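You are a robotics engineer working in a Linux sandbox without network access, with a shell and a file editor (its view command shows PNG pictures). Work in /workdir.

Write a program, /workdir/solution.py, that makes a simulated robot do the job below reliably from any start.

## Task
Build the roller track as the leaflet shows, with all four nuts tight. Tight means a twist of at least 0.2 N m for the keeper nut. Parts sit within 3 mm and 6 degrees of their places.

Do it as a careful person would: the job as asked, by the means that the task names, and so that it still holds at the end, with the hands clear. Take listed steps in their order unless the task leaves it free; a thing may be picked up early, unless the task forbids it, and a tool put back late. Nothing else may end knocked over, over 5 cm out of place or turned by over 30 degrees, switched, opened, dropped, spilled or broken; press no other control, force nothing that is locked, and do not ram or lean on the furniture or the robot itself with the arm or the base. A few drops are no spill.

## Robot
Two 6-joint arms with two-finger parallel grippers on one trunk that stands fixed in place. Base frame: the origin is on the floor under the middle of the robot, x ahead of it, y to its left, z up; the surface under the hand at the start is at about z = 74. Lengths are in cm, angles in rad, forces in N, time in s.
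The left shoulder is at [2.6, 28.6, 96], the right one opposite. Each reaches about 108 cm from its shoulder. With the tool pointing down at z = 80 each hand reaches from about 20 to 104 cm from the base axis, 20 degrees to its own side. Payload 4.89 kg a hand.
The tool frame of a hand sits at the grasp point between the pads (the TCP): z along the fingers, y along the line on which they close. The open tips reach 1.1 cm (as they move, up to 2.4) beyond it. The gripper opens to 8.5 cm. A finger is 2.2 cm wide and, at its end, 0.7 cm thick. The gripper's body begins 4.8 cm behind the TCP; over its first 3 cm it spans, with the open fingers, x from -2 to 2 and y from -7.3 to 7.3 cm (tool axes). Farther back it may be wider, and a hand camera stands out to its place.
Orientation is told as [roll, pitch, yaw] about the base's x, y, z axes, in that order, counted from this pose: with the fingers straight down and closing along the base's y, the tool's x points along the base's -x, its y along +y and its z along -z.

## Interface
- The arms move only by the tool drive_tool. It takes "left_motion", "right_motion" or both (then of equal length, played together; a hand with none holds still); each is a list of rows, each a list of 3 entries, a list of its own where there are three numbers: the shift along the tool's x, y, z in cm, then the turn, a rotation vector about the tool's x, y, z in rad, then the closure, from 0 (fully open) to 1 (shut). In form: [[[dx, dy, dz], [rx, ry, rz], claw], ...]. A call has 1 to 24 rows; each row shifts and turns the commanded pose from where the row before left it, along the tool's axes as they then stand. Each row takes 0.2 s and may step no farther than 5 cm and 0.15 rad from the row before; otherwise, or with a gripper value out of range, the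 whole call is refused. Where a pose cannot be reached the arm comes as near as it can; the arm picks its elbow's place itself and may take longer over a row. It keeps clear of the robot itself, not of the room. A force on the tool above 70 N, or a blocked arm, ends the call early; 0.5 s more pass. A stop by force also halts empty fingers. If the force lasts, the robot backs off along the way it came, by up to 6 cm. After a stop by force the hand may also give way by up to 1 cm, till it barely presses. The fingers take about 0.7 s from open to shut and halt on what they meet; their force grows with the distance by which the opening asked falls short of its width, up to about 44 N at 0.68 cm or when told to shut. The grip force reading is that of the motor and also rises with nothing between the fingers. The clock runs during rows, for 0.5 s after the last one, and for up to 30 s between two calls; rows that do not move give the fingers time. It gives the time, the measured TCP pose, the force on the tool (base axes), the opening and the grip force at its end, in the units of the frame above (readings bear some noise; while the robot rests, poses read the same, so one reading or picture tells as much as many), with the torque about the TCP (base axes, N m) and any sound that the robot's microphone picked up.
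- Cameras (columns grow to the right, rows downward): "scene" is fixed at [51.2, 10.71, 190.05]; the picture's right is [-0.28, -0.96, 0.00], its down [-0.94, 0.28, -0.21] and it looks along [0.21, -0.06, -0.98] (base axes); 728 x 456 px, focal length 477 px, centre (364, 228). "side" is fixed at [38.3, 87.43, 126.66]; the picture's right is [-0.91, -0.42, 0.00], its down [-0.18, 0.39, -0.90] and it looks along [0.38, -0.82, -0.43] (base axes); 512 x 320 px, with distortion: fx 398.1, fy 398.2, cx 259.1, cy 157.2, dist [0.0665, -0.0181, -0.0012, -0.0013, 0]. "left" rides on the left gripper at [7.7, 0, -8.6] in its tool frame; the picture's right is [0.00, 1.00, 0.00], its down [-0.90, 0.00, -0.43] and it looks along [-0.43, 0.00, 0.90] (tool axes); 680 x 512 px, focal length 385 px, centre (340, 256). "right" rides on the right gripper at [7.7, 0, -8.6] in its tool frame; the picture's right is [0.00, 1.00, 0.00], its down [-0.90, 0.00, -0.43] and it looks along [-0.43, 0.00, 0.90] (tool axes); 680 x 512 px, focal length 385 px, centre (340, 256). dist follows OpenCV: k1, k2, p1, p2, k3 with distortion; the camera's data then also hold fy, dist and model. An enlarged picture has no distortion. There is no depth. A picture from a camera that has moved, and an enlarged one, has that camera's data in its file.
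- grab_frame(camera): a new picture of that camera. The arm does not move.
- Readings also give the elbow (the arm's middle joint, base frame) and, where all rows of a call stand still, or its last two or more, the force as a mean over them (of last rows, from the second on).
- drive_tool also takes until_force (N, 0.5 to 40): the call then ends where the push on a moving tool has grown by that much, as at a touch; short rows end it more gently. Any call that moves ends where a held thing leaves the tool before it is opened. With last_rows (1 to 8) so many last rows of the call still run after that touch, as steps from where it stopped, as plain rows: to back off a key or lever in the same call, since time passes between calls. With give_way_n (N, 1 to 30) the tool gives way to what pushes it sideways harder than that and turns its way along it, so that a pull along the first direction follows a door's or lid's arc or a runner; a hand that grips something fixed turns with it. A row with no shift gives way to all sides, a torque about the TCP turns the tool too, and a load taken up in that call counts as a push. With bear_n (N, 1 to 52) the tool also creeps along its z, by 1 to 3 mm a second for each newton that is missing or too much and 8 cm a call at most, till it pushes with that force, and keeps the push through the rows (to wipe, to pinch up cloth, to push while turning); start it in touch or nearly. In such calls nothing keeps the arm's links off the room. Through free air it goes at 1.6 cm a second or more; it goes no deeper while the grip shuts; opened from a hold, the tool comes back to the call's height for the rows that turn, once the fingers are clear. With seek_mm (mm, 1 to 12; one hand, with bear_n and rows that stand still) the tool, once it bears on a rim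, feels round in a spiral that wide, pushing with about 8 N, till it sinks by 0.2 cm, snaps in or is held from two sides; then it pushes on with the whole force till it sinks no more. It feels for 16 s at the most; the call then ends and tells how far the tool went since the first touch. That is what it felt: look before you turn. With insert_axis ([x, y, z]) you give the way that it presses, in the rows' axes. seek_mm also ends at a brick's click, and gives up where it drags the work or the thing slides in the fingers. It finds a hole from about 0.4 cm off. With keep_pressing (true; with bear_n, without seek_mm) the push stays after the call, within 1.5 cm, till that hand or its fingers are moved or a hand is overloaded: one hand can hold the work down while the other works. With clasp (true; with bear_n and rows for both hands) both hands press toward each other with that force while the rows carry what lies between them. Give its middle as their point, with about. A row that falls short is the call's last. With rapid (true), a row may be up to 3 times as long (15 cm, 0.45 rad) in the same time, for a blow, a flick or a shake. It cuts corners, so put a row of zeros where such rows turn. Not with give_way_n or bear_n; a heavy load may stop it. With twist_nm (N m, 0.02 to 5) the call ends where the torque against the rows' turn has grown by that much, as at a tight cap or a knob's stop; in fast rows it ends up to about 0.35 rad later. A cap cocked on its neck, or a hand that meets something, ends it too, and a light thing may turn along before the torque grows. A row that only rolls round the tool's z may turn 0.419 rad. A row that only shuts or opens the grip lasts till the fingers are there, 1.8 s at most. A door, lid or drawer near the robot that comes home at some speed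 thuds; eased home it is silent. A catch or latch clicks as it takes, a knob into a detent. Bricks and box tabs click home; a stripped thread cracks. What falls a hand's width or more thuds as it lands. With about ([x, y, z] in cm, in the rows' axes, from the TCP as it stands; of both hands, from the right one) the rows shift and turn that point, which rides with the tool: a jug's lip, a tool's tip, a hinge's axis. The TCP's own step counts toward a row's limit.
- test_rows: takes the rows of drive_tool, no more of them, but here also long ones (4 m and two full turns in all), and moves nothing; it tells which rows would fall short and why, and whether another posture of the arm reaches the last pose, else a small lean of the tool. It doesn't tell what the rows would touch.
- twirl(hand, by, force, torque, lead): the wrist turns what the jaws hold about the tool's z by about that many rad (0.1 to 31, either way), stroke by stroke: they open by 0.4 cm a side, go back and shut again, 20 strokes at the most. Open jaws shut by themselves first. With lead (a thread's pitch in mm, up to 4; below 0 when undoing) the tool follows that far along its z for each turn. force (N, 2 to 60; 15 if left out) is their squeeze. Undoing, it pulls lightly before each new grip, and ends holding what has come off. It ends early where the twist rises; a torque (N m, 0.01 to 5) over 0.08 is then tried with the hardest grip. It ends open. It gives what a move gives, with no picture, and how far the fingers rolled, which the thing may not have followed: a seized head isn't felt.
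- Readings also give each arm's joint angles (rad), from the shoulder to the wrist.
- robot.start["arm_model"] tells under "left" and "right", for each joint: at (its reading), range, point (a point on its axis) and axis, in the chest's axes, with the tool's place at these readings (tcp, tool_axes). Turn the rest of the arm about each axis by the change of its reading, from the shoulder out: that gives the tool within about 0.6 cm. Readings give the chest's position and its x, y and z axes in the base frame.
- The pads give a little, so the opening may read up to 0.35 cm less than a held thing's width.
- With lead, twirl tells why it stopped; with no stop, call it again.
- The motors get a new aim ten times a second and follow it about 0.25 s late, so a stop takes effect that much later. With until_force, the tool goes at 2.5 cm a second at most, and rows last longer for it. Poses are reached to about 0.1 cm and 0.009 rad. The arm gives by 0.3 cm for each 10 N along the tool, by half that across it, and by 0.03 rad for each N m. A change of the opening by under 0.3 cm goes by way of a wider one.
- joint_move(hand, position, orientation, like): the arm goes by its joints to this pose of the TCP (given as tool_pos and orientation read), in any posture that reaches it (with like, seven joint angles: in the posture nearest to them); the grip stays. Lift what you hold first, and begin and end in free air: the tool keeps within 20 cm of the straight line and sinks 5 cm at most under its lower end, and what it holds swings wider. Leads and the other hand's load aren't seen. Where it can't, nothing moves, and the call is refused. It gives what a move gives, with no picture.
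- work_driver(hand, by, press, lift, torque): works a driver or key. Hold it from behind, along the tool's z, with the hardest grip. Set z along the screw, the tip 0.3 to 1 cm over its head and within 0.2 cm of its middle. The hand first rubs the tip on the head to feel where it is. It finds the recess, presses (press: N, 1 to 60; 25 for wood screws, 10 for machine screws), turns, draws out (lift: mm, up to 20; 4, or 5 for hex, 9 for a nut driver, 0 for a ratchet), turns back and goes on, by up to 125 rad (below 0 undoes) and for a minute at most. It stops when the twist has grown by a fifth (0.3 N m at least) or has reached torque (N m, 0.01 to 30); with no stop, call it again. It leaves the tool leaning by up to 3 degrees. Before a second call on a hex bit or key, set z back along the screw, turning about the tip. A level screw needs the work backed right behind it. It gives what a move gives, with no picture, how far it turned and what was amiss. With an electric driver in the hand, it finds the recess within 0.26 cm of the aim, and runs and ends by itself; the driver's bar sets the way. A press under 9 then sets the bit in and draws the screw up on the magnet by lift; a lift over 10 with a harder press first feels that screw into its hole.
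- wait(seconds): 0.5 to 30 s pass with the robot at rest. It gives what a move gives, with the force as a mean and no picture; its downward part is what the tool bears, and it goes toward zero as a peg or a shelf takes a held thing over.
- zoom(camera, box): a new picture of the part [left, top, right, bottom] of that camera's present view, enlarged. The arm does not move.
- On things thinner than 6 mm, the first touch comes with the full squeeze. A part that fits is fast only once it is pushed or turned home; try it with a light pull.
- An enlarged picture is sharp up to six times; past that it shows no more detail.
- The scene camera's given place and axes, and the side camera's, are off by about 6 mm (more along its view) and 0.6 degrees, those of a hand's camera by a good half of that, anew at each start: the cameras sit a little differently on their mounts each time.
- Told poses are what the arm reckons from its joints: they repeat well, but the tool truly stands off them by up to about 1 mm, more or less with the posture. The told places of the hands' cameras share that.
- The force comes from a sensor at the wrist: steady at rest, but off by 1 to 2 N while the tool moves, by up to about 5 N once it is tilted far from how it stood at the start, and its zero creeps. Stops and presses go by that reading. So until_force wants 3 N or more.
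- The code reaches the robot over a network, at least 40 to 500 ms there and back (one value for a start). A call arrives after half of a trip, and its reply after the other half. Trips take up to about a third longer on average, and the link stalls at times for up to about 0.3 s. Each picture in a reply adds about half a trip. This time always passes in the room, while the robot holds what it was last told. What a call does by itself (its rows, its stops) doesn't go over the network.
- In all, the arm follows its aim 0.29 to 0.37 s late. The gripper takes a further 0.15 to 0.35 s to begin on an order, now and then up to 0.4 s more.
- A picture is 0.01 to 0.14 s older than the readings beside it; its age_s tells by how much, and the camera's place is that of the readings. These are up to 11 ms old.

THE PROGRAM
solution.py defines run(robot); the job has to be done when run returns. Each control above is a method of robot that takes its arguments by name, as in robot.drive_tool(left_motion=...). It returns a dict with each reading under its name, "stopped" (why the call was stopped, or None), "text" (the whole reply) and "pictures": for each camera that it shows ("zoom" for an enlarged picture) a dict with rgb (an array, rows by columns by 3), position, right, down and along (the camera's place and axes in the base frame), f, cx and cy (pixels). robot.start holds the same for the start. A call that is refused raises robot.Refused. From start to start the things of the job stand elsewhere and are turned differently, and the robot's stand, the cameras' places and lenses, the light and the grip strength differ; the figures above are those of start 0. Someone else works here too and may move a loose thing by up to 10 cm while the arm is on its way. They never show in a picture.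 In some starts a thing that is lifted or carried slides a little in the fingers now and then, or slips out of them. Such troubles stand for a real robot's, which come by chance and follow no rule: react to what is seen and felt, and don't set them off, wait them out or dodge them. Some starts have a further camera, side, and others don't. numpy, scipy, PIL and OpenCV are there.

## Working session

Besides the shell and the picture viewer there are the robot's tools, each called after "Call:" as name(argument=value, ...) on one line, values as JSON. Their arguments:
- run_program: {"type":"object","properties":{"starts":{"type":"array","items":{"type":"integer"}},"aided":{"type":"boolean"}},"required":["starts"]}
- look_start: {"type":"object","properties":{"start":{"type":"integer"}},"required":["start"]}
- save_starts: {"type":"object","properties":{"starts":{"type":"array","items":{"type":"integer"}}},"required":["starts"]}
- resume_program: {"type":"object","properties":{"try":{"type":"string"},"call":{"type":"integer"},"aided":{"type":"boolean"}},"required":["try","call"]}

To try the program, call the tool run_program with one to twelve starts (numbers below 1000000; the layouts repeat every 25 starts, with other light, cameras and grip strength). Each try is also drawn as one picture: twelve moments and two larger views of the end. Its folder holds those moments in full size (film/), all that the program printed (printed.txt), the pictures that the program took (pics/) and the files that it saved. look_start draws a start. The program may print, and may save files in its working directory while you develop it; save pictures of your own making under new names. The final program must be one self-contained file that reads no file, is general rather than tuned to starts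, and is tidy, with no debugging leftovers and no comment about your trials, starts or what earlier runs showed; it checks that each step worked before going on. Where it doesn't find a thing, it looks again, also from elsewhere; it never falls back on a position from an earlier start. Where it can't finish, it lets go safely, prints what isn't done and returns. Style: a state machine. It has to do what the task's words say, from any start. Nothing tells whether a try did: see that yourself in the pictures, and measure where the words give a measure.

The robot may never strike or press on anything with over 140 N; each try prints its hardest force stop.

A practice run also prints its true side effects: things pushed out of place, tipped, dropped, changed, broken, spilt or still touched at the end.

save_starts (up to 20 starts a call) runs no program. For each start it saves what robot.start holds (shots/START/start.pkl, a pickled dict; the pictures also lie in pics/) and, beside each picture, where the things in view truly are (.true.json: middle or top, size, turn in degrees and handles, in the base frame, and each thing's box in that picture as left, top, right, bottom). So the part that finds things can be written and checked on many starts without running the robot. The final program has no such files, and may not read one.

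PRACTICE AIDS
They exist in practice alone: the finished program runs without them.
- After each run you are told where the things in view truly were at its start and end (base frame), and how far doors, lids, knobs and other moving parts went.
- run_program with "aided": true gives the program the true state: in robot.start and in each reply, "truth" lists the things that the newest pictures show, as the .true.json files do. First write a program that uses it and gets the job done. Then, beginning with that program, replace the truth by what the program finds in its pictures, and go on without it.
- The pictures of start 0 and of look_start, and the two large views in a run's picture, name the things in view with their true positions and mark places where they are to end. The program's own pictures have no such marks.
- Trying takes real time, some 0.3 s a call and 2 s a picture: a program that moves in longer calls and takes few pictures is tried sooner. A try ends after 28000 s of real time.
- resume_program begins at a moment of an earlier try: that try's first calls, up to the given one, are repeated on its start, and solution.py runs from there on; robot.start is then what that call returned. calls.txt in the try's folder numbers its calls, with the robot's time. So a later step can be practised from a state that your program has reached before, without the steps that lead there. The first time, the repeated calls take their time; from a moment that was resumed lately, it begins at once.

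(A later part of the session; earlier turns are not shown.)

```bash
cd /workdir; cat dev/drop.py; cat dev/b2.py; cat dev/dry.py; cat build.sh
```

```text
from dry import *
def dropped(n,kind,rng):
    w,arms=make(n)
    for k in KINDS[:KINDS.index(kind)+1]:
        ps=[p for p in w.parts if p.kind is k]; seats=rng.permutation(len(k.seats))
        m=len(ps) if k is not kind else len(ps)-1
        for p,s in zip(ps[:m],seats): p.seat=int(s); p.pose=w.seat_pose(k,s)
    part=w.loose(kind)[0]; rel=w.relief([part])
    for _ in range(3000):
        rest=kind.rests[rng.integers(len(kind.rests))]
        c=np.array([rng.uniform(-16,12),rng.uniform(-34,44),0])
        T=w.plate@pose(c,rot(rng.uniform(0,6.28)*Z))@rest
        if kind.is_long: T=w.plate@pose(c*(1,0.5,1),rot(rng.normal()*0.4*Z))@rest
        T=rel.lay(kind,shifted(T,10*Z))
        if overlaps(kind,T,w.bodies([part])): continue
        if not kind.is_long:
            P=apply(T,kind.skin*0.7); h=rel.headroom(P,0)-P[:,2]
            if np.ptp(h)>0.15 or w.height(T[:3,3])>9: continue
        P=apply(T,kind.skin)
        if any((sh.distance(apply(inv(B),P))<-0.06).any() for sh,B in w.bodies([part])): continue
        if min(sh.distance(apply(inv(B),P)).min() for sh,B in w.bodies([part]))>1.0: continue
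        part.pose=T; return w,arms,part
if __name__=='__main__':
    kind=KINDS[int(sys.argv[1])]; bad=0; N=int(sys.argv[2])
    for seed in range(N):
        rng=np.random.default_rng(seed); w,arms,part=dropped(int(rng.integers(20)),kind,rng)
        L0=inv(w.plate)@part.pose; t0=time.time(); out=dry(w,arms,[kind])
        fail=any('NO PLAN' in o or 'NOROUTE' in o for o in out); bad+=fail
        if fail or len(out)>3: print(seed,L0[:3,3].round(1),'up',L0[2,:3].round(1),'x',L0[:3,0].round(1),' | '.join(out)[:150],f'{time.time()-t0:.0f}s',flush=True)
    print(kind.name,'failed',bad,'of',N)
from rl import *
name='018_start20'
run=load_run(name); S=run['states']
ims=[Image.fromarray(sight_at(name,run,n).rgb).resize((510,384)) for n in (239,257,262)]
montage(ims,'m1.png',3,1,['239','257','262'])
i=[k for k,(n,nm,d) in enumerate(S) if n>=333 and nm=='choose'][0]
w,arms,d=world_at(run,idx=i); P=inv(w.plate)
for a in arms: a.aim=a.home
part=w.loose(BAR)[0]; print(apply(P,part.place),part.pose[2,:3])
relief=w.relief([part]); G=grasps(BAR)
for arm in arms:
    tools=BAR.likenesses(part.pose)[:,None]@G.poses; tools=tools.reshape(-1,4,4); wd=np.tile(G.widths,4)
    tilt,lean=tilt_of(tools),abs(tools[:,2,1]); ok=(tilt<1.1)&(lean<0.8)
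    r=ok&arm.reaches(shifted(tools,1.5*Z),0.2)
    for width in set(wd):
        k=r&(wd==width); room=relief.grade_arm(arm,tools[k],hand_points(width,PICK_SWEEP)) if k.any() else np.zeros(0,int)
        print(arm.side,width,(ok&(wd==width)).sum(),k.sum(),np.bincount(room),lean[k].min(initial=9))
# the carry
i=[k for k,(n,nm,d) in enumerate(S) if n==260 and nm=='carry'][0]
w,arms,d=world_at(run,idx=i); side,kn,T,width,pick,room,goal,seat,*_=d['move']; arm=[a for a in arms if a.side==side][0]; arm.aim=pick
arm.readings[side+'_opening']=2.2
load=apply(inv(d['hold']),BAR.skin[:150]); ps=route(w,arm,goal,load)
for Tt in ps: print(apply(P@Tt@inv(d['hold']),BAR_HOLES).round(1).tolist())
print([(p.kind.name,apply(P,p.place).round(1).tolist()) for p in w.loose()])
from rl import *
L=pickle.load(open('/workdir/dev/layouts.pkl','rb'))
PLATES={n:pose((85,round(P[1,3]/5)*5,74)) if abs(rotvec(P)[2])<0.2 else pose((64.5,-55,74),rot(-np.pi/4*Z)) for n,(P,_,_) in L.items()}
for n,v in pickle.load(open('/workdir/dev/calib.pkl','rb')).items(): PLATES[n]=shifted(v[0],(74-v[0][2,3])*Z)
def tpose(t):
    k=KIND[t['name']]; yaw=math.radians(t['yaw'])+(0 if k is STOP else np.pi/2)
    return k,pose(t['centre'],rot(yaw*Z))
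OVER=[]
POOL=collections.defaultdict(list)
for n,(P,_,ts) in L.items():
    for t in ts:
        k,T=tpose(t); POOL[k].append(inv(PLATES[n])@T)
def make(n,seed=None):
    w=World(); w.plate=PLATES[n]; w.leaflet=w.plate@inv(L[n][0])@L[n][1]
    r=dict(shot(n)); arms=[Arm(None,r,'right'),Arm(None,r,'left')]
    choose_homes(w,arms); rng=np.random.default_rng(seed or 0)
    if seed is None:
        for t in L[n][2]:
            k,T=tpose(t)
            if k is ROLLER and abs(T[2,3]-75.9)>0.05: T=w.relief().lay(k,T)
            w.parts.append(Part(k,T))
    for k in (BAR,ROLLER,STOP,GUIDE,BLOCK,NUT):
        while w.missing(k)>0:
            T=POOL[k][rng.integers(len(POOL[k]))]
            T=w.plate@shifted(T@turn(rng.normal()*(0.15 if k is BAR else 1)*Z),np.r_[rng.normal(size=2)*2,0]); T[2,3]=74+k.half[2]
            if norm(T[:2,3])>101: continue
            loc=apply(inv(w.plate)@T,k.skin)
            if loc[:,0].min()<-25: continue
            if w.relief().headroom(apply(T,k.skin)*(1,1,0)+74*Z,2).min()<-0.05: continue
            if any(w.are_near(Part(k,T),p,2.5) for p in w.parts if norm(p.place-T[:3,3])<25): continue
            w.parts.append(Part(k,T))
    for a in arms: a.aim=a.home; a.readings[a.side+'_opening']=4
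    return w,arms
def dry(w,arms,kinds=KINDS):
    out=[]; worst=0
    for kind in kinds:
        n=0
        while w.free_seats(kind):
            t0=time.time(); n+=1
            m=plan(w,arms,kind) if w.loose(kind) and n<16 else None
            worst=max(worst,time.time()-t0)
            if m is None: out.append(f'NO PLAN {kind.name} {w.free_seats(kind)} {[apply(inv(w.plate),p.place).round() for p in w.loose(kind)]}'); break
            G=inv(m.part.pose)@m.pick; a=m.arm
            a.aim_fingers(m.width+1.9)
            r=route(w,a,shifted(m.pick,3*backward(m.pick)))
            a.aim=m.pick; a.claw=1; w.parts.remove(m.part)
            r2=route(w,a,m.goal,apply(inv(G),m.part.kind.skin[:150])) if m.width else []
            if r2 and m.part.kind in (NUT,GUIDE,STOP):
                P=apply(inv(w.plate),np.array([T[:3,3] for A,B in zip(r2,r2[1:]) for T in line(A,B,0.5)])); OVER.append(round(float(norm(np.diff(P,axis=0))@(abs(P[1:,:2])<(6,11)).all(1))))
                assert max(norm(A[:3,3]-B[:3,3]) for A,B in zip(r2,r2[1:]))<5
            if m.width==0:
                k=m.part.kind; spot=apply(m.pick,(0,0,finger_tip(0))); off=apply(inv(m.part.pose),spot)[1] if k is BAR else 0; off=off if abs(off)>3 else 0; dd=(m.goal-m.pick)[:3,3]
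                m.part.pose=w.relief().lay(k,trail(m.part,off,unit(dd),np.array([norm(dd)]))[0])
            else: m.part.pose=m.goal@inv(G)
            m.part.seat=m.seat; w.parts.append(m.part)
            a.aim=shifted(m.goal,2.5*Z); r3=route(w,a,a.aim); a.aim=r3[-1] if r3 else a.aim; r4=route(w,a,a.home)
            bad=''.join(str(i) for i,x in enumerate((r,r2,r3,r4)) if x is None)
            m.part.shifts+=m.seat is None
            if m.seat is None or bad or m.room<2 or m.cost>7 or (kind is NUT and tiltdeg(m.goal)>3):
                out.append(f"{m.part.kind.name.split()[1][:3]}>{'DRAG'+str(((m.goal-m.pick)[:3,3]@w.plate[:3,:3])[:2].round()) if m.width==0 else m.seat}{a.side[0]} c{m.cost:.1f} t{tiltdeg(m.pick)}/{tiltdeg(m.goal)} r{m.room}"+(f' NOROUTE{bad}' if bad else ''))
    return out+[f'{worst:.0f}s']
if __name__=='__main__':
    for arg in sys.argv[1:]:
        n,*seed=map(int,arg.split(':'))
        w,arms=make(n,*seed); print(arg,' | '.join(dry(w,arms)),flush=True)
    print(OVER)
    import resource; print('MB',resource.getrusage(resource.RUSAGE_SELF).ru_maxrss//1000)
#!/bin/bash
# build.sh [final | extra python line...]
cd /workdir
if [ "$1" = final ]; then cat src/*.py > solution.py; else cat src/*.py dev/trace.py > solution.py; for l in "$@"; do echo "$l" >> solution.py; done; fi
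python -c "import ast;ast.parse(open('solution.py').read())" && wc -l solution.py
```

```bash
cd /workdir; cat src/b_models.py
```

```text
# ----------------------------------------------------------------------------------------------
# Models. The plate's frame lies on the table, with x along the rollers and y towards the guide pins.
# ----------------------------------------------------------------------------------------------

TABLE_HEIGHT, PLATE_TOP = 74.0, 1.0
SIDES = (-1, 1)


def walls(x, y, half_x, half_y, thick, z):
    """Four walls round a rectangular hole."""
    return [solid for s in SIDES for solid in (
        box((x + s * half_x, x + s * (half_x + thick)), (y - half_y - thick, y + half_y + thick), z),
        box((x - half_x, x + half_x), (y + s * half_y, y + s * (half_y + thick)), z))]


def plate_solids():
    yield box((-8, 8), (-18.95, 18.95), (0.15, PLATE_TOP))
    yield from walls(0, -16.2, 2.05, 0.85, 0.49, (1, 2.95))
    for s in SIDES:
        yield box((s * 5.16, s * 7.64), (-13.48, 13.48), (1, 2.78))
        yield rod(s * 3.4, 16.5, (1, 4), 0.9)
        yield rod(s * 3.4, 16.5, (4, 8.08), 0.49)
        for y in (-7.5, 0, 7.5):
            yield from walls(s * 6.4, y, 0.85, 1.35, 0.39, (2.78, 3.75))
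        for t in SIDES:
            yield rod(s * 6.4, t * 12, (2.78, 5), 0.9)
            yield rod(s * 6.4, t * 12, (5, 6.82), 0.4)
            yield rod(s * 6.7, t * 17.58, (1, 1.14), 0.71)


def wood_solids():
    """The rollers' rack and the stop's holder."""
    yield from walls(8.35, -27.92, 2.08, 0.88, 0.8, (0, 2))
    for s in SIDES:
        x = (1.5 + s * 2.92, 1.5 + s * 4.1)
        yield box(x, (23.24, 42.64), (0, 0.75))
        yield box((-1.42, 4.42), (32.94 + s * 6.9, 32.94 + s * 8.25), (0, 0.3))
        for y in (-9.3, -5.8, -1.75, 1.75, 5.8, 9.3):
            yield box(x, (32.56 + y, 33.32 + y), (0.75, 1.3))


PLATE = Shape(list(plate_solids()))
WOOD = Shape(list(wood_solids()), 0.3)


def is_over_plate(points, margin=0):
    return (abs(points[..., :2]) < PLATE.high[:2] + margin).all(-1)


# The leaflet's stand, from the middle of its lower edge: a sheet that leans back.
LEAFLET = Shape([box((0.57 * z, 19), (-21, 21), (z - 1, z)) for z in range(1, 27)], 0.7, lines=[
    ((0, -21, 0.2), (0, 21, 0.2)), ((15, -21, 26.3), (15, 21, 26.3)),
    *[((0, s * 21, 0.2), (15, s * 21, 26.3)) for s in SIDES]])

# The table's top, and the room's walls and door frame, which hem it in: (low, high) in x and y.
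TABLE_TOP = np.array([(-25.5, -66.5), (44, 66.5)])
ROOM = np.array([[(44.5, -200), (200, 200)], [(-200, -200), (200, -69.5)], [(-200, -200), (-49, -58)]])


class Kind:
    """A kind of part. Its frame has the plate's axes when it is in place.

    half: half its size; axis: the axis that it is round about; flips: axes of half turns that leave
    it alike; ups: what may point up when it lies loose; seats: its places; entry: how far it slides home;
    pinches: axes that the fingers may close along; depths: how far their tips may reach past its middle;
    offsets: where along its length they may take it."""

    def __init__(self, name, shape, half, axis, flips, ups, seats, entry, pinches, depths, offsets=(0,)):
        self.name, self.shape, self.half, self.axis = name, shape, np.array(half), axis
        self.flips = [np.eye(4)] + [turn(np.pi * flip) for flip in flips]
        self.rests = [pose(abs(up) @ self.half * Z, swing(up, Z)) for up in ups]
        self.seats = [pose(seat) for seat in seats]
        self.entry, self.pinches, self.depths, self.offsets = entry, pinches, depths, offsets
        self.is_long = max(half) > 5
        lattice = np.array(list(itertools.product(*[ticks(h, 0.32) for h in half])))
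        depth = shape.distance(lattice)
        self.skin = np.random.default_rng(0).permutation(lattice[(depth < 0.08) & (depth > -0.25)])[:1500]

    def is_upright_round(self, T):
        return self.axis is not None and abs(T[2, self.axis]) > 0.7

    def yaws(self, rest):
        """Turns about the vertical that make the part look different."""
        if self.is_upright_round(rest):
            return np.zeros(1)
        span = np.pi if self.apart(rest, turn(np.pi * Z) @ rest)[1] < 0.01 else 2 * np.pi
        step = np.clip(0.5 / (abs(rest[:2, :3]) @ self.half).max(), 0.05, 0.27)
        return np.linspace(0, span, round(span / step), endpoint=False)

    def levelled(self, T, within):
        """If T is so nearly a way for the part to rest: T turned level, and how high the middle then is."""
        for rest, flip in itertools.product(self.rests, self.flips):
            up = (rest @ flip)[2, :3]
            if self.axis is not None and abs(up[self.axis]) < 0.5:
                up = unit(T[2, :3] * (np.arange(3) != self.axis))
            if T[2, :3] @ up > math.cos(within):
                return [(pose(T[:3, 3], swing(T[:3, :3] @ up, Z) @ T[:3, :3]), rest[2, 3])]
        return []

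    def likenesses(self, T):
        """Poses that look the same as T; a round part that lies keeps its y axis about level."""
        if self.axis is None:
            return T @ np.array(self.flips)
        axis, spins = np.eye(3)[self.axis], np.arange(0, 360, 15)
        if not self.is_upright_round(T):
            T = T @ turn(math.atan2(-T[2, 1], T[2, :3] @ np.cross(axis, Y)) * axis)
            spins = np.r_[-30:31:6, 150:211:6]
        return T @ np.array([turn(a * axis) @ flip for a in np.radians(spins) for flip in self.flips])

    def nearest(self, goal, T):
        """The likeness of the goal that is turned least from T."""
        goals = [goal @ flip for flip in self.flips]
        if self.axis is not None:
            goals = [pose(G[:3, 3], swing(T[:3, self.axis], G[:3, self.axis]) @ T[:3, :3]) for G in goals]
        return min(goals, key=lambda G: angle_between(G, T))

    def apart(self, A, B):
        """Distance and angle between two poses, likeness allowed for."""
        return norm(A[:3, 3] - B[:3, 3]), angle_between(self.nearest(A, B), B)


def block_shape():
    """A brass block with a slot along x; the slot has a faceted bottom and a flared mouth."""
    half = [(0.3, 0.02), (0.54, 0.27), (0.54, 0.87), (0.7, 1.085), (1.28, 1.085), (1.28, -1.08)]
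    profile = half + [(-y, z) for y, z in half[::-1]]
    lines = [((-0.785, *p), (0.785, *p)) for p in profile]
    lines += [((s * 0.785, *p), (s * 0.785, *q)) for s in SIDES for p, q in zip(profile, np.roll(profile, 1, 0))]
    cheeks = [box((-0.785, 0.785), (s * y, s * 1.28), (0, z)) for s in SIDES for y, z in half[2:4]]
    return Shape([box((-0.785, 0.785), (-1.28, 1.28), (-1.08, 0.02)), *cheeks], 0.1, lines=lines)


def bar_shape():
    """A flat bar with a hole at each end. Its long edges count for little, as they look alike all along."""
    shape = Shape([box((-1.09, 1.09), (-13.49, 13.49), (-0.5, 0.47))], 0.07,
                  [rod(x, y, (-0.5, 0.47), 0.47) for x, y, _ in BAR_HOLES])
    keep = (abs(shape.tangents[:, 1]) < 1) | (np.arange(len(shape.points)) % 10 == 0)
    shape.points, shape.tangents = shape.points[keep], shape.tangents[keep]
    return shape


BAR_HOLES = np.array([(0, s * 12, 0) for s in SIDES])
BLOCK = Kind("bearing block", block_shape(),
             half=(0.8, 1.3, 1.1), axis=None, flips=[Z], ups=[Z, X, Y, -Z],
             seats=[(s * 6.4, y, 3.9) for s in SIDES for y in (-7.5, 0, 7.5)], entry=1.0,
             pinches=[X, Y], depths=np.arange(-0.75, 0.9, 0.15))
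ROLLER = Kind("track roller",
              Shape([rod((-4.92, 4.92), 0, 0, 1.9), *[rod((s * 4.9, s * 7.17), 0, 0, 0.5) for s in SIDES]], 0.12),
              half=(7.2, 1.9, 1.9), axis=0, flips=[Z], ups=[Z],
              seats=[(0, y, 4.38) for y in (-7.5, 0, 7.5)], entry=1.15,
              pinches=[Y], depths=(0.25, 0.5, 0.8, 1.2), offsets=range(-4, 5))
BAR = Kind("keeper bar", bar_shape(),
           half=(1.1, 13.5, 0.5), axis=None, flips=[X, Y, Z], ups=[Z],
           seats=[(s * 6.4, 0, 5.5) for s in SIDES], entry=2.0,
           pinches=[X, Z], depths=np.arange(-0.1, 0.4, 0.12), offsets=(-6, -4, -2, 0, 2, 3, 4, 5, 6))
TOPPLING_BAR = pose(1.25 * Z, rot(1.0 * Y))  # a bar that stood on edge falls flat when it is let go like this
NUT = Kind("keeper nut", Shape([rod(0, 0, (-0.33, 0.76), 1.25), rod(0, 0, (-0.75, -0.33), 0.8)], 0.08,
                               [rod(0, 0, (-0.75, 0.76), 0.43)]),
           half=(1.3, 1.3, 0.75), axis=2, flips=[], ups=[Z, X, -Z],
           seats=[(s * 6.4, t * 12, 6.75) for s in SIDES for t in SIDES], entry=1.0,
           pinches=[Y, Z], depths=np.arange(-0.3, 0.5, 0.15), offsets=(-0.5, 0, 0.5))
WRONG_COLLAR = Shape([rod(0, 0, (0.33, 0.75), 0.8)], 0.08)  # where a nut that is the other way up has its collar
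GUIDE = Kind("guide roller", Shape([rod(0, 0, (-1.95, 1.95), 1.4)], 0.1, [rod(0, 0, (-1.95, 1.95), 0.53)]),
             half=(1.4, 1.4, 2.0), axis=2, flips=[X], ups=[Z, X],
             seats=[(s * 3.4, 16.5, 6.0) for s in SIDES], entry=4.2,
             pinches=[Y, Z], depths=(-0.9, -0.5, -0.1, 0.3, 0.7))
STOP = Kind("length stop", Shape([box((-1.95, 1.95), (-0.775, 0.775), (-3.68, 3.7))], 0.15),
            half=(2.0, 0.8, 3.75), axis=None, flips=[X, Y, Z], ups=[Z, Y, X],
            seats=[(0, -16.2, 4.75)], entry=2.0,
            pinches=[X, Y], depths=(-2.2, -1.5, -0.8, -0.3, 0, 0.3, 0.6), offsets=(-2, 0, 2))
KINDS = (BLOCK, ROLLER, BAR, NUT, GUIDE, STOP)  # in the leaflet's order

# The hand, in the tool's frame.
FULL_OPENING = 8.5
DOWN = np.diag([-1.0, 1.0, -1.0])
MOUNT = pose((7.69, 0, -8.6), rot(-0.444 * Y) @ rot(np.pi / 2 * Z))

# The edges of the open fingers that the hand's camera sees best.
FINGER_EDGES = Shape([box((-0.1, 0.1), (-0.1, 0.1), (20, 20.1))], 0.1, lines=[
    (np.multiply(a, (1, s, 1)), np.multiply(b, (1, s, 1))) for s in SIDES for a, b in (
        ((1.1, 4.4, 0.6), (1.1, 4.4, -2.5)), ((1.1, 4.915, 0.6), (1.1, 4.915, -2.5)),
        ((1.1, 4.35, 0.79), (1.1, 4.9, 0.79)), ((1.1, 4.35, -2.605), (1.1, 4.9, -2.605)),
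        ((0.6, 4.27, 1.165), (-0.7, 4.27, 1.165)), ((-1.11, 4.27, 0.5), (-1.11, 4.27, -2.3)))])


def finger_tip(opening):
    """How far the finger tips reach beyond the TCP."""
    return math.sqrt(5.7 ** 2 - (opening / 2 - 0.53) ** 2) - 3.26


def hand_solids(opening, sweep=0.0):
    """The fingers, which may sweep outward by so much, and the body."""
    w, tip = opening / 2, finger_tip(opening)
    for s in SIDES:
        yield box((-1.1, 1.1), (s * w, s * (w + sweep + 0.7)), (tip - 3.8, tip))
        yield box((-0.85, 0.85), (s * (w + sweep + 0.7), s * (w + sweep + 1.45)), (tip - 3.8, tip - 0.75))
        yield box((-1.4, 1.4), (s * w, s * (w + sweep + 3.3)), (tip - 6, tip - 3.8))
    yield box((-2, 2), (-7.3, 7.3), (-10.3, -4.9))
    yield box((-3.8, 3.8), (-3.8, 3.8), (-20, -10.3))
    yield box((-5.5, -3.1), (-1.6, 1.6), (-12.5, -8.6))


@functools.lru_cache(None)
def hand_shape(opening):
    return Shape(list(hand_solids(opening)), 5)


@functools.lru_cache(None)
def hand_points(opening, sweep=0.0):
    """Points on the undersides and flanks of the hand and of its camera."""
    points = []
    for centre, half, _ in [*hand_solids(opening, sweep), box((6.3, 10), (-1.4, 1.4), (-12, -8.5))]:
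        coarse = 1.4 if centre[2] > -12 else 2.6
        fine = 0.5 if half[1] < 0.7 else coarse
        underside = itertools.product(ticks(half[0], fine), ticks(half[1], fine), half[2:])
        flanks = [p for p in itertools.product(*[ticks(h, coarse) for h in half]) if (np.abs(p) == half)[:2].any()]
        points += [centre + p for p in {*underside, *flanks}]
    return np.array(points)
```

```bash
cd /workdir; cat src/i_job.py
```

```text
# ----------------------------------------------------------------------------------------------
# The job, as a state machine.
# ----------------------------------------------------------------------------------------------

PITCH = 1.25  # mm
TIGHT, TIGHT_ENOUGH = 0.35, 0.26  # N m: the torque for the nuts, and the least that will do if the fingers slip
PLATE_FOUND = 0.42  # the share of the plate's edges that has to show
NUT_START = 0.74  # how far above its seat a nut meets the thread
MOST_MOVES, MOST_SEARCHES, MOST_TRIES = 80, 4, 3


def backward(tool):
    """The way out of a grip: as nearly up as the pads allow."""
    return unit(Z - tool[2, 1] * tool[:3, 1])


def torque_reached(report):
    """The torque that the report of a twirl tells of."""
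    slipped_at = re.search(r"at about ([\d.]+) N m", report)
    return TIGHT if "torque asked for" in report else float(slipped_at[1]) if slipped_at else 0.0


def told_sight(picture):
    """A picture with the camera's pose as the robot tells it."""
    return Sight(picture, pose(picture["position"], np.transpose([picture[k] for k in ("right", "down", "along")])))


class Job:
    """Each state is a method that returns the next state. Between moves, the hands are at cruising height."""

    def __init__(self, robot):
        self.robot, self.readings = robot, dict(robot.start)
        self.arms = [Arm(robot, self.readings, side) for side in ("right", "left")]
        self.world = World()
        self.overviews = [robot.start["pictures"]["scene"]]  # pictures to look for the plate in
        self.overview = None  # the one that shows it best
        self.move = None
        self.hold = None  # the tool's pose in the frame of the part that is being moved
        self.target = None  # the pose that this part is to get
        self.goal = None  # the tool's pose that gives it that
        self.stray = None  # a part that is to be looked for, where it's likeliest to be
        self.inspected = 0  # how many kinds of parts have been checked as a whole
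        self.moves = self.searches = self.tries = 0

    def run(self):
        state = self.locate
        while state:
            try:
                state = state()
            except self.robot.Refused as refusal:
                self.note(f"a call was refused: {refusal}")
                state = None if state == self.finish else self.finish

    # Helpers

    def note(self, text):
        print(f"{self.readings['clock']:6.0f} s  {text}")

    def set_plate(self, plate, sights=()):
        """Takes note of a better pose of the plate, and of what goes by it."""
        world = self.world
        self.overview.camera = plate @ inv(world.plate) @ self.overview.camera
        world.plate = plate
        world.leaflet = find_leaflet([self.overview, *sights], plate)
        choose_homes(world, self.arms)

    def park(self, arm):
        if norm(arm.tool[:3, 3] - arm.home[:3, 3]) > 3:
            arm.drive(route(self.world, arm, arm.home) or [arm.aim])

    def travel(self, arm, goal, load=None):
        """Takes a hand to cruising height above a pose, with the other arm out of the way."""
        poses = route(self.world, arm, goal, load)
        if poses is None:
            return False
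        for other in self.arms:
            if other is not arm:
                self.park(other)
        return arm.drive(poses)

    def busy_first(self):
        return sorted(self.arms, key=lambda arm: self.move is None or arm is not self.move.arm)

    def view(self, arms, target, distance, direction):
        """A list with a picture of a point in the plate's frame, or an empty one if no hand gets there."""
        world = self.world
        for arm, T in viewpoints(world, arms, apply(world.plate, target), distance, world.plate[:3, :3] @ direction)[:6]:
            arm.aim_fingers(FULL_OPENING)
            if self.travel(arm, T):
                return [arm.look()]
        return []

    def scan(self, side, offset=0):
        """Pictures of one half of the table."""
        places = ((-12, 24), (-12, 47), (11, 47), (11, 24), (15, 0), (-15, 0))[:6 if side < 0 else 4]
        return [sight for x, y in places
                for sight in self.view(self.arms[::-side], (x + offset, side * y - offset, 0), 31, (0.1 * offset, 0, -1))]

    def is_holding(self):
        """Whether the part is in the fingers; after a stop they first get time to close on nothing."""
        arm = self.move.arm
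        if self.readings["stopped"] and arm.claw == 1:
            arm.set_fingers(0)
        return arm.claw == 1 and -0.6 < arm.opening - self.move.width < 0.25

    def height_left(self):
        return self.move.arm.tool[2, 3] - self.goal[2, 3]

    def watch(self):
        """Looks how the part sits in the fingers, and sets the goal by that; tells whether it could be made out."""
        world, move = self.world, self.move
        part, sight = move.part, move.arm.look()
        merit, T = fit_held(part.kind, self.hold, sight, world.bodies())
        if merit > FAINT:
            self.hold = inv(T) @ sight.tool
        part.pose, target = sight.tool @ inv(self.hold), self.target
        if move.seat is not None:
            plate = realign(world, sight, [other.body for other in (part, *world.parts)])
            target = part.kind.nearest(plate @ part.kind.seats[move.seat], target)
        self.goal = target @ self.hold
        return merit > FAINT

    def can_seat(self):
        """Whether the hold, as it now is, will do to bring the part into its seat."""
        arm, kind = self.move.arm, self.move.part.kind
        poses = shifted(np.array([self.goal] * 2), np.outer((0.25, kind.entry), Z))
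        room = self.world.relief().grade_arm(arm, poses, hand_points(self.move.width))
        off_axis = norm(inv(self.hold)[:2, 3])
        is_askew = kind is NUT and (tilt_of(self.goal) > NUT_TILT + 0.03 or off_axis > 0.25)
        return room.min() > 0 and arm.reaches(poses, -0.1).all() and not is_askew

    def withdraw(self):
        """Opens the fingers a little and takes them up to cruising height."""
        arm = self.move.arm
        if arm.claw == 1:
            arm.set_fingers(max(self.move.width, arm.opening) + 2 * RELEASE_SWEEP)
        if self.world.height(arm.aim[:3, 3]) < 2 * CRUISE:
            arm.go(arm.within_reach(shifted(arm.aim, 2.5 * backward(arm.aim))[None])[0], 1.0)
        self.travel(arm, arm.aim)

    def setback(self, text, is_lost=False):
        """Ends a move that went wrong, and has the place looked at again."""
        part = self.move.part
        self.note(f"{part.kind.name}: {text}")
        if not is_lost:
            self.move.arm.troubles.append(self.move.pick)
        self.stray, self.inspected = part, max(self.inspected - is_lost, 0)
        if is_lost and part in self.world.parts:
            self.world.parts.remove(part)
        self.withdraw()
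        return self.search

    def slipped(self):
        self.move.part.pose = self.move.arm.tool @ inv(self.hold)
        return self.setback("it slipped out of the fingers", is_lost=True)

    # States: finding things

    def locate(self):
        """Finds the plate and the leaflet roughly."""
        world, sights = self.world, [told_sight(picture) for picture in self.overviews]
        plate, shown, self.overview = max([(*match_plate(sight, guess_plate(sight)[1], 2.5), sight) for sight in sights],
                                          key=lambda entry: entry[1])
        if shown < PLATE_FOUND:
            return self.step_aside
        world.plate = plate
        self.set_plate(pose((*plate[:2, 3], TABLE_HEIGHT), plate[:3, :3]))
        return self.close_in

    def close_in(self):
        """Takes a first look at the plate from a safe way off, as the overview may be wrong by several cm."""
        for sight in self.view(self.arms, (0, 0, 2), 34, (0.5, 0, -1)):
            plate, shown = match_plate(sight, self.world.plate, 9.0)
            if shown > PLATE_FOUND:
                self.set_plate(pose((*plate[:2, 3], TABLE_HEIGHT), plate[:3, :3]))
                return self.survey
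        return self.step_aside

    def step_aside(self):
        """Draws the hands back from over the table, and takes new pictures with every camera."""
        self.world.plate = None
        self.searches += 1
        if self.searches > MOST_SEARCHES:
            return self.finish
        for arm in self.arms:
            out = (arm.tool[:3, 3] - arm.base) * (1, 1, 0)
            arm.go(pose(arm.base + unit(out) * max(norm(out) - 10, 36) + 16 * Z, arm.aim[:3, :3]), 4.0)
        self.overviews = [self.robot.grab_frame(camera=name)["pictures"][name] for name in self.robot.start["pictures"]]
        return self.locate

    def survey(self):
        """Looks over the whole table from close by, calibrates the hands' cameras and finds the parts."""
        world, sights, close = self.world, [], []
        for arm in self.arms:
            sights += self.scan(arm.outward)
            for angle in (-1.3, 0.3, 1.9):
                close += self.view([arm], (0, 4 * arm.outward, 2), 26, rot(-arm.outward * angle * Z) @ (0.4, 0, -1))
        sights += close
        for arm in self.arms:
            own = [sight for sight in sights if sight.arm is arm] or [arm.look()]
            arm.tint = np.median([table_tint(sight) for sight in own], 0)
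            arm.mount = pose(np.median([find_fingers(sight)[:3, 3] for sight in own[:4]], 0), MOUNT[:3, :3])
            for sight in own:
                sight.camera = sight.tool @ arm.mount
        if not close:
            return self.step_aside
        rough = best([match_plate(sight, world.plate, 3.0)[::-1] for sight in close])[1]
        plate = calibrate(sights, rough, [(LEAFLET, world.leaflet)])
        if support(PLATE, plate, close) < PLATE_FOUND:
            return self.step_aside
        self.set_plate(plate, sights)
        review(world, sights, TABLE_TOP, LIKELY)
        self.note(f"found {len(world.parts)} parts")
        return self.choose

    def search(self):
        """Looks closely for a stray part, and if that leaves doubt, over the whole table from new angles."""
        world, stray, self.stray = self.world, self.stray, None
        sights = []
        if stray:
            target = apply(inv(world.plate), stray.place) * (1, 1, 0) + 3 * Z
            for direction in ((0, 0.35, -1), (0.5, 0, -1), (0, -0.35, -1)):
                sights += self.view(self.busy_first(), target, 29, direction)
            review(world, sights, around(world, stray.place, 25), SURE)
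        if not stray or world.missing(stray.kind):
            offset = 3 * (-1) ** self.searches * ((self.searches + 1) // 2)
            for side in SIDES:
                sights += self.view(self.arms[::-side], (0, 4 * side, 2), 24, (0.05 * offset, 0, -1))
                sights += self.scan(side, offset)
            review(world, sights, TABLE_TOP, LIKELY - world.lenience)
        return self.choose

    def choose(self):
        """Picks the next move, in the leaflet's order."""
        world = self.world
        complete = len(list(itertools.takewhile(lambda kind: not world.free_seats(kind), KINDS)))
        self.inspected = min(self.inspected, complete)
        self.moves += 1
        if self.inspected == len(KINDS) or self.moves > MOST_MOVES:
            return self.finish
        if self.inspected < complete:
            return self.inspect
        kind = KINDS[complete]
        move = plan(world, self.arms, kind) if world.loose(kind) else None
        if move is None:
            self.searches += 1
            world.lenience = min(0.06 * (self.searches - 1), 0.15)
            self.stray = world.leads.get(kind) if world.missing(kind) else None
            world.parts = [part for part in world.parts if part not in world.loose(kind)]
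            for arm in self.arms:
                arm.troubles.clear()
            return self.search if self.searches <= MOST_SEARCHES else self.finish
        self.move, self.tries = move, 0
        self.hold = inv(move.part.pose) @ move.pick
        self.target = move.goal @ inv(self.hold)
        return self.approach

    # States: moving a part

    def approach(self):
        """Brings the hand above the part and looks whether it's still there."""
        world, move = self.world, self.move
        arm, part, before = move.arm, move.part, move.part.pose
        arm.aim_fingers(move.width + 2 * (PICK_SWEEP + (0, 0, 0.2, 0.6)[move.room]))
        if not self.travel(arm, shifted(move.pick, (8 if part.kind is BAR else 3) * backward(move.pick))):
            return self.setback("no way to it")
        sights = showing([arm.look()], part.kind, before, world.bodies([part]), 0.3)
        if sights and not recognise(world, part, sights):
            part.pose = before
            arm.troubles.append(move.pick)
            return self.setback("not where it was", is_lost=True)
        distance, angle = part.kind.apart(before, part.pose)
        part.pose = part.kind.nearest(part.pose, before)
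        if distance > 1.5:
            return self.setback("it has been moved")
        if distance > 0.3 or angle > 0.1:
            return self.choose
        return self.drag if move.width == DRAGGED else self.grip

    def drag(self):
        """Presses the shut fingers on the part and draws it along, then has it looked at again."""
        move = self.move
        arm, part, press = move.arm, move.part, move.part.pose @ self.hold
        arm.set_fingers(0)
        above = shifted(press, 2 * Z)
        arm.drive([*line(arm.aim, above), *line(above, shifted(press, -0.6 * Z), 0.5)], until_force=TOUCH)
        if arm.tool[2, 3] - press[2, 3] > 0.7:
            return self.setback("something is in the fingers' way")
        arm.shift((move.goal - move.pick)[:3, 3], 0.6, bear_n=10, insert_axis=(-arm.aim[2, :3]).tolist())
        arm.shift(Z)
        arm.troubles.append(move.pick)
        part.pose = self.target
        part.shifts += 1
        self.withdraw()
        self.note(f"{part.kind.name} dragged clear")
        self.stray = part
        return self.search

    def grip(self):
        """Lowers the fingers round the part and shuts them."""
        arm, part = self.move.arm, self.move.part
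        pick = part.pose @ self.hold
        above = arm.within_reach(shifted(pick, 3 * backward(pick))[None])[0]
        arm.drive([*line(arm.aim, above), *line(above, pick, 1.0)], until_force=TOUCH)
        if not self.readings["stopped"]:
            arm.home_in(pick, 0.07)
        if norm(arm.tool[:3, 3] - pick[:3, 3]) > 0.3:
            return self.setback("something is in the fingers' way")
        self.hold = inv(part.pose) @ arm.tool
        arm.set_fingers(0)
        if not self.is_holding():
            return self.setback("the fingers missed it")
        self.hold[:3, 3] -= (self.hold[:3, 3] @ self.hold[:3, 1]) * self.hold[:3, 1]
        self.world.parts.remove(part)
        return self.carry if part.stud is None else self.tighten

    def carry(self):
        move = self.move
        load = apply(inv(self.hold), move.part.kind.skin[:150])
        arrived = self.travel(move.arm, self.target @ self.hold, load)
        if not self.is_holding():
            return self.slipped()
        if not arrived:
            return self.put_aside
        return self.set_down if move.seat is None else self.line_up

    def put_aside(self):
        """Gives up the part's target for a spot on the table, from where it can be taken afresh."""
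        move = self.move
        part = move.part
        self.note(f"{part.kind.name}: to be taken afresh")
        part.pose = move.arm.tool @ inv(self.hold)
        self.tries += 1
        goal = Planner(self.world, self.arms, part.kind).parking(move, self.hold)
        if goal is None or self.tries > MOST_TRIES + 2:
            self.lower()
            return self.setback("put down where the hand was", is_lost=True)
        self.move, self.target = move._replace(seat=None), goal @ inv(self.hold)
        return self.carry

    def lower(self):
        """Lowers what the hand holds till something takes its weight."""
        arm = self.move.arm
        arm.shift(-self.world.height(arm.aim[:3, 3]) * Z, 1.0, until_force=TOUCH)

    def set_down(self):
        """Puts the part on the table."""
        arm = self.move.arm
        self.watch()
        above, below = shifted(self.goal, 3 * Z), shifted(self.goal, -1.5 * Z)
        arm.drive([*line(arm.aim, above), *line(above, below, 0.5)], until_force=TOUCH)
        return self.let_go

    def let_go(self):
        """Leaves the part on the table, and looks how it lies."""
        arm, part = self.move.arm, self.move.part
        if not self.is_holding():
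            return self.slipped()
        part.pose = arm.tool @ inv(self.hold)
        self.withdraw()
        self.world.parts.append(part)
        part.shifts += 1
        if not recognise(self.world, part, [arm.look()]):
            return self.setback("not where it was put", is_lost=True)
        self.note(f"{part.kind.name} set down on the table")
        return self.choose

    def line_up(self):
        """Brings the part just above its seat, by sight."""
        arm, kind = self.move.arm, self.move.part.kind
        for _ in range(5):
            if not self.is_holding():
                return self.slipped()
            if not self.watch():
                break
            if not self.can_seat():
                return self.put_aside
            above = shifted(self.goal, (kind.entry + HOVER) * Z)
            if norm(above[:3, 3] - arm.tool[:3, 3]) < 0.35 and angle_between(above, arm.tool) < 0.03:
                arm.home_in(above, 0.045, apply(inv(self.hold), kind.half * Y))
                return self.insert
            arm.go(above, 1.0, until_force=TOUCH)
        arm.troubles.append(self.move.goal)
        return self.put_aside

    def insert(self):
        """Slides the part home, or a nut onto its stud; where it lands on a rim, it feels for the hole."""
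        arm, kind = self.move.arm, self.move.part.kind
        for _ in range(3):
            before = self.height_left()
            arm.shift(-(before + 0.25) * Z, 0.3 if kind is NUT else 0.5, until_force=TOUCH)
            if self.height_left() < 0.2 + NUT_START * (kind is NUT) or self.height_left() > before - 0.15:
                break
        if kind is not NUT and self.height_left() > 0.2 and self.is_holding():
            arm.drive([arm.aim] * 2, bear_n=10, seek_mm=4, insert_axis=(-arm.aim[2, :3]).tolist())
        if not self.is_holding():
            return self.slipped()
        if kind is NUT and abs(self.height_left() - NUT_START) < 0.25:
            return self.tighten
        if kind is not NUT and self.height_left() < 0.35:
            return self.confirm
        arm.shift((kind.entry + HOVER - self.height_left()) * Z, 1.0)
        self.tries += 1
        if self.tries < MOST_TRIES:
            return self.line_up
        arm.troubles.append(self.move.goal)
        return self.put_aside

    def tighten(self):
        """Runs a nut down its stud till the torque is reached."""
        arm, part = self.move.arm, self.move.part
        for _ in range(6):
            arm.take_in(self.robot.twirl(hand=arm.side, by=25, torque=TIGHT, lead=PITCH), True)
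            if self.readings["stopped"]:
                break
        arm.aim_fingers(arm.opening)
        if torque_reached(self.readings["stopped"] or "") < TIGHT_ENOUGH:
            part.pose = self.target
            return self.setback("it didn't get tight", is_lost=True)
        return self.confirm

    def confirm(self):
        """Lets go, and looks whether the part sits in its place."""
        world, move = self.world, self.move
        part = move.part
        self.withdraw()
        sight = move.arm.look()
        part.pose = world.seat_pose(part.kind, move.seat)
        realign(world, sight, [other.body for other in (part, *world.parts)])
        if not is_seated(world, part.kind, move.seat, [sight]):
            return self.setback("not in its place", is_lost=True)
        part.seat, part.stud = move.seat, None
        world.parts.append(part)
        self.note(f"{part.kind.name} in place")
        self.searches, world.lenience = 0, 0.0
        return self.choose

    # States: checking and ending

    def inspect(self):
        """Checks the parts that have been built in and could have been knocked out again."""
        world = self.world
        parts = [part for part in world.parts if part.seat is not None and not world.is_locked(part)]
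        sights = [sight for side in SIDES if parts
                  for sight in self.view(self.busy_first(), (0, 9 * side, 4), 25, (0.2, 0, -1))]
        for sight in sights:
            realign(world, sight, [part.body for part in world.parts])
        for part in parts:
            views = showing(sights, part.kind, part.pose, world.bodies([part]), 0.6)
            if views and not is_seated(world, part.kind, part.seat, views, [part]):
                self.note(f"{part.kind.name}: no longer in its place")
                world.parts.remove(part)
                self.stray = part
                return self.search
        self.inspected += 1
        return self.choose

    def finish(self):
        """Lets go of anything still held, clears the hands away and tells what is left undone."""
        if self.world.plate is None:
            print("Not done: the base plate wasn't found, so nothing was built.")
            return None
        for kind in KINDS:
            if self.world.free_seats(kind):
                print(f"Not done: {len(self.world.free_seats(kind))} of the {kind.name}s not in place.")
        if self.move and self.is_holding():
            self.lower()
            self.withdraw()
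        for arm in self.arms:
            self.park(arm)
        return None


def run(robot):
    Job(robot).run()
```

```bash
cd /workdir; cat src/f_world.py
```

```text
# ----------------------------------------------------------------------------------------------
# What is where, and how to move a hand among it.
# ----------------------------------------------------------------------------------------------

class Part:
    def __init__(self, kind, T):
        self.kind, self.pose = kind, T
        self.seat = None  # the seat that it is done with
        self.stud = None  # the seat of a nut that is on its stud, but isn't known to be tight
        self.shifts = 0  # how often it has been moved without getting to a seat

    @property
    def place(self):
        return self.pose[:3, 3]

    @property
    def body(self):
        return self.kind.shape, self.pose


class Relief:
    """The heights of things on the table, as maps in which they are grown sideways by several margins."""

    CELL, STEP = 0.1, 0.01
    CORNER = np.array([-32, -72])
    SIZE = np.array([780, 1440])
    MARGINS = (0.15, 0.4, 0.9)
    BALL = ARM_RADIUS * unit(np.array([v for v in itertools.product((-1, 0, 1), (-1, 0, 1), (-1, 0)) if any(v)], float))

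    def __init__(self, plate, bodies):
        self.back = inv(plate)
        hulls = [apply(self.back @ T, hull) for shape, T in bodies for hull in shape.hulls]
        self.maps = np.zeros((len(self.MARGINS), *self.SIZE), np.int16)
        for hull in sorted(hulls, key=lambda h: h[:, 2].max()):
            outline = cv2.convexHull(np.round((hull[:, :2] - self.CORNER) / self.CELL)[:, ::-1].astype(np.int32))
            top = round(hull[:, 2].max() / self.STEP)
            for heights, margin in zip(self.maps, self.MARGINS):
                cv2.fillConvexPoly(heights, outline, top)
                cv2.polylines(heights, [outline], True, top, round(2 * margin / self.CELL))

    def headroom(self, points, margins=slice(None)):
        """How far points are above the relief."""
        points = points @ self.back[:3, :3].T + self.back[:3, 3]
        cells = np.clip(np.round((points[..., :2] - self.CORNER) / self.CELL), 0, self.SIZE - 1).astype(int)
        return points[..., 2] - self.STEP * self.maps[margins, cells[..., 0], cells[..., 1]]

    def edge_gap(self, points):
        """How far points are inside the table's edge."""
        flat = apply(self.back, points)[..., :2]
        return np.minimum(flat - TABLE_TOP[0], TABLE_TOP[1] - flat).min(-1)

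    def wall_gap(self, points):
        """For each set of points, how near it comes to the room's walls."""
        flat = (points @ self.back[:2, :3].T + self.back[:2, 3])[..., None, :]
        return norm(flat - np.clip(flat, ROOM[:, 0], ROOM[:, 1])).min((-1, -2))

    def grade(self, points, above=0.07):
        """For each set of points, how many of the margins it keeps, all the way up from there."""
        return (self.headroom(points) > above).all(-1).sum(0) * (self.wall_gap(points) > 0.5)

    def lay(self, kind, T):
        """Where a part comes to lie if it is lowered from a pose; a long one may end up leaning."""
        length = unit(T[:3, kind.half.argmax()] * (1, 1, 0))
        offsets = kind.skin @ T[:3, :3].T
        along = offsets @ length
        narrowed = offsets * (0.5, 0.5, 1) + 0.45 * along[:, None] * length
        slopes = np.linspace(-0.4, 0.4, 41) if kind.is_long else np.zeros(1)
        falls = (self.headroom(T[:3, 3] + narrowed, 0) + slopes[:, None] * along).min(1)
        k = (falls - 0.5 * abs(slopes)).argmax()
        return pose(T[:3, 3] - falls[k] * Z, rot(np.cross(length, Z) * math.atan(slopes[k])) @ T[:3, :3])

    def has_room(self, arm, T, margin=1.3):
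        """At which of an array of tool poses the arm's links are clear of things, walls and the other arm."""
        joints = arm.posture(T)[2]
        skin = (joints[:, :, None] + self.BALL).reshape(len(T), -1, 3)
        return ((self.headroom(skin, 0) > 0).all(1) & (self.wall_gap(joints) > ARM_RADIUS + margin)
                & (norm(joints[:, :, None] - arm.keep_off) > ARM_GAP + margin).all((1, 2)))

    def grade_arm(self, arm, T, points):
        """The grade of the hand's points at an array of poses, but nought where the arm has no room."""
        return self.grade(apply(T, points)) * self.has_room(arm, T)


class World:
    def __init__(self):
        self.plate = None
        self.leaflet = None
        self.parts = []
        self.leads = {}  # for a kind, the best find that was too doubtful to be taken note of
        self.lenience = 0.0  # how much less credible a find may be, after searches in vain

    def fixtures(self):
        return [(PLATE, self.plate), (WOOD, self.plate), (LEAFLET, self.leaflet)]

    def bodies(self, without=()):
        return self.fixtures() + [part.body for part in self.parts if part not in without]

    def relief(self, without=()):
        return Relief(self.plate, self.bodies(without))

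    def height(self, points):
        return points[..., 2] - self.plate[2, 3]

    def loose(self, kind=None):
        return [part for part in self.parts if part.seat is None and kind in (None, part.kind)]

    def seat_pose(self, kind, seat):
        return self.plate @ kind.seats[seat]

    def free_seats(self, kind):
        return [k for k in range(len(kind.seats)) if not any(p.kind is kind and p.seat == k for p in self.parts)]

    def missing(self, kind):
        return len(kind.seats) - sum(part.kind is kind for part in self.parts)

    def is_locked(self, part):
        """Whether a part that is in place is screwed on, or has a later one on it."""
        later = [other for other in self.parts if KINDS.index(other.kind) > KINDS.index(part.kind)]
        return part.kind is NUT or any((other.seat, other.stud) != (None, None) and self.are_near(part, other, 0.4)
                                       for other in later)

    @staticmethod
    def are_near(a, b, gap):
        return a.kind.shape.distance(apply(inv(a.pose) @ b.pose, b.kind.skin)).min() < gap


CRUISE = 9.8  # the least height over the table of an empty hand that travels


def round_the_track(world, start, end):
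    """Places by which the way between two poses leads round the rollers rather than over them."""
    a, b = apply(inv(world.plate), [start[:3, 3], end[:3, 3]])
    corners = [(x, s * 17, max(a[2], b[2])) for x in (-11, 7) for s in SIDES]

    def cost(via):
        path = np.concatenate([np.linspace(p, q, 60) for p, q in zip([a, *via], [*via, b])])
        return norm(np.diff(path, axis=0)) @ (1 + 15 * (abs(path[1:, :2]) < (8, 13)).all(1))

    ways = [via for count in range(3) for via in itertools.permutations(corners, count)]
    return [apply(world.plate, corner) for corner in min(ways, key=cost)]


def skim(world, relief, poses, points, load):
    """A way for a load that is no higher than it has to be, least of all by the table's edge: a fall stays short."""
    gap = 1.3 + 0.06 * np.ptp(load, axis=0).max()
    spare = []
    for A, B in zip([poses[0], *poses], [*poses, poses[-1]]):
        steps = np.array([A, *line(A, B, 1.0)])
        swept = apply(steps, points)
        floor = np.clip(0.3 * relief.edge_gap(apply(steps, load)).min(), 1.5, 4.6)
        over_things = min(relief.headroom(swept + 1.3 * aside, 2).min() for aside in (X, -X, Y, -Y))
        spare.append(max(min(over_things - gap, world.height(swept).min() - floor), 0))
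    spare, rows = np.minimum(spare[:-1], spare[1:]), np.arange(len(poses))
    return shifted(poses, -(spare + 2.0 * abs(rows - rows[:, None])).min(1)[:, None] * Z)


def route(world, arm, goal, load=None):
    """Poses that take the hand up and across to above the goal without touching anything, or None.

    load: points of what the hand holds, in its frame. A small thing is kept from where it could fall in."""
    points = hand_points(round(max(arm.opening, FULL_OPENING * (1 - arm.claw)), 1))
    if load is not None:
        points = np.vstack([points, load])
    relief = world.relief()
    ends = np.array([arm.aim, goal])
    start, end = shifted(ends, np.maximum(CRUISE - world.height(apply(ends, points)).min(1), 0)[:, None] * Z)
    ways = [(aside, up, ()) for aside, up in ((0, 0), (0, 1.5), (4, 1), (8, 2), (14, 3), (22, 5), (8, 12), (30, 12))]
    if load is not None and np.ptp(load, axis=0).max() < 10 and not world.free_seats(ROLLER):
        ways.insert(0, (0, 0, round_the_track(world, start, end)))

    def is_open(poses):
        spare, roll, _ = arm.posture(poses)
        if abs(np.diff(roll)).max() > 1 or spare.min() < min(spare[0], 0) - 0.1:
            return False
        between = np.array([T for A, B in zip(poses, poses[1:]) for T in line(A, B, 1.5)])
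        is_clear = (relief.grade(apply(between, points), 0.5) >= 2) & relief.has_room(arm, between, 0.4)
        return is_clear[is_clear[:4].argmax():].all()  # it may begin a little too near to something

    for (aside, up, via), extra_turns in itertools.product(ways, (0, 1, -1)):
        detour = up * Z - aside * world.plate[:3, 0]
        across = [start, *(line(start, shifted(start, detour)) if up else [])]
        across += line(shifted(start, detour), shifted(end, detour), 4.2, extra_turns, via)
        across = np.array(across + (line(shifted(end, detour), end) if up else []))
        poses = arm.within_reach(across)
        if is_open(poses):
            if load is not None and is_open(low := arm.within_reach(skim(world, relief, across, points, load))):
                poses = low
            rise = [*line(arm.aim, poses[0], 2.5), poses[0]] if norm((poses[0] - arm.aim)[:3, 3]) > 0.3 else []
            legs = zip([poses[0] if rise else arm.aim, *poses[1:]], poses[1:])
            return [*rise, *(T for A, B in legs for T in line(A, B, 4.9)), poses[-1]]
    return None


def choose_homes(world, arms):
    """Gives each arm a resting place as far out to its side as the room allows."""
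    relief = world.relief()
    for arm in arms:
        turns = [rot(arm.outward * angle * Z) for angle in np.radians(np.arange(40, -25, -5))]
        homes = np.array([pose(arm.base + R @ (38, 0, 14), R @ DOWN) for R in turns])
        is_free = relief.grade(apply(homes, hand_points(FULL_OPENING) * (1.5, 1.5, 1))) > 2
        arm.home = homes[(is_free & relief.has_room(arm, homes, 6.0)).argmax()]
    for arm, other in zip(arms, arms[::-1]):
        arm.keep_off = np.vstack([other.posture(other.home[None])[2][0], apply(other.home, [(0, 0, 0), (0, 0, -12)])])


def viewpoints(world, arms, target, distance, direction):
    """Hands and tool poses whose camera looks at the target about along a direction, the best first."""
    relief = world.relief()
    turns = np.array([turn(yaw * Z) @ turn(-tilt * Y) @ pose(rotation=DOWN)
                      for yaw in np.radians(np.arange(0, 360, 15)) for tilt in np.radians((-12, 0, 10, 20, 30, 42))])
    options = []
    for rank, arm in enumerate(arms):
        rays = (turns @ arm.mount)[:, :3, :3] @ unit(np.array([0, -0.1, 1]))
        T = shifted(turns, target - distance * rays - (turns @ arm.mount)[:, :3, 3])
        spare, roll, _ = arm.posture(T)
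        is_free = relief.grade(apply(T, hand_points(FULL_OPENING)), 2.5) > 2
        good = (spare > 0) & (abs(roll) < 2.6) & is_free & relief.has_room(arm, T, 4.0)
        cost = 4 * norm(rays - unit(direction)) + 0.3 * abs(roll - arm.posture(arm.aim[None])[1]) + 1.2 * rank
        options += [(cost[k], arm, T[k]) for k in np.flatnonzero(good)]
    return [option[1:] for option in sorted(options, key=lambda option: option[0])]
```

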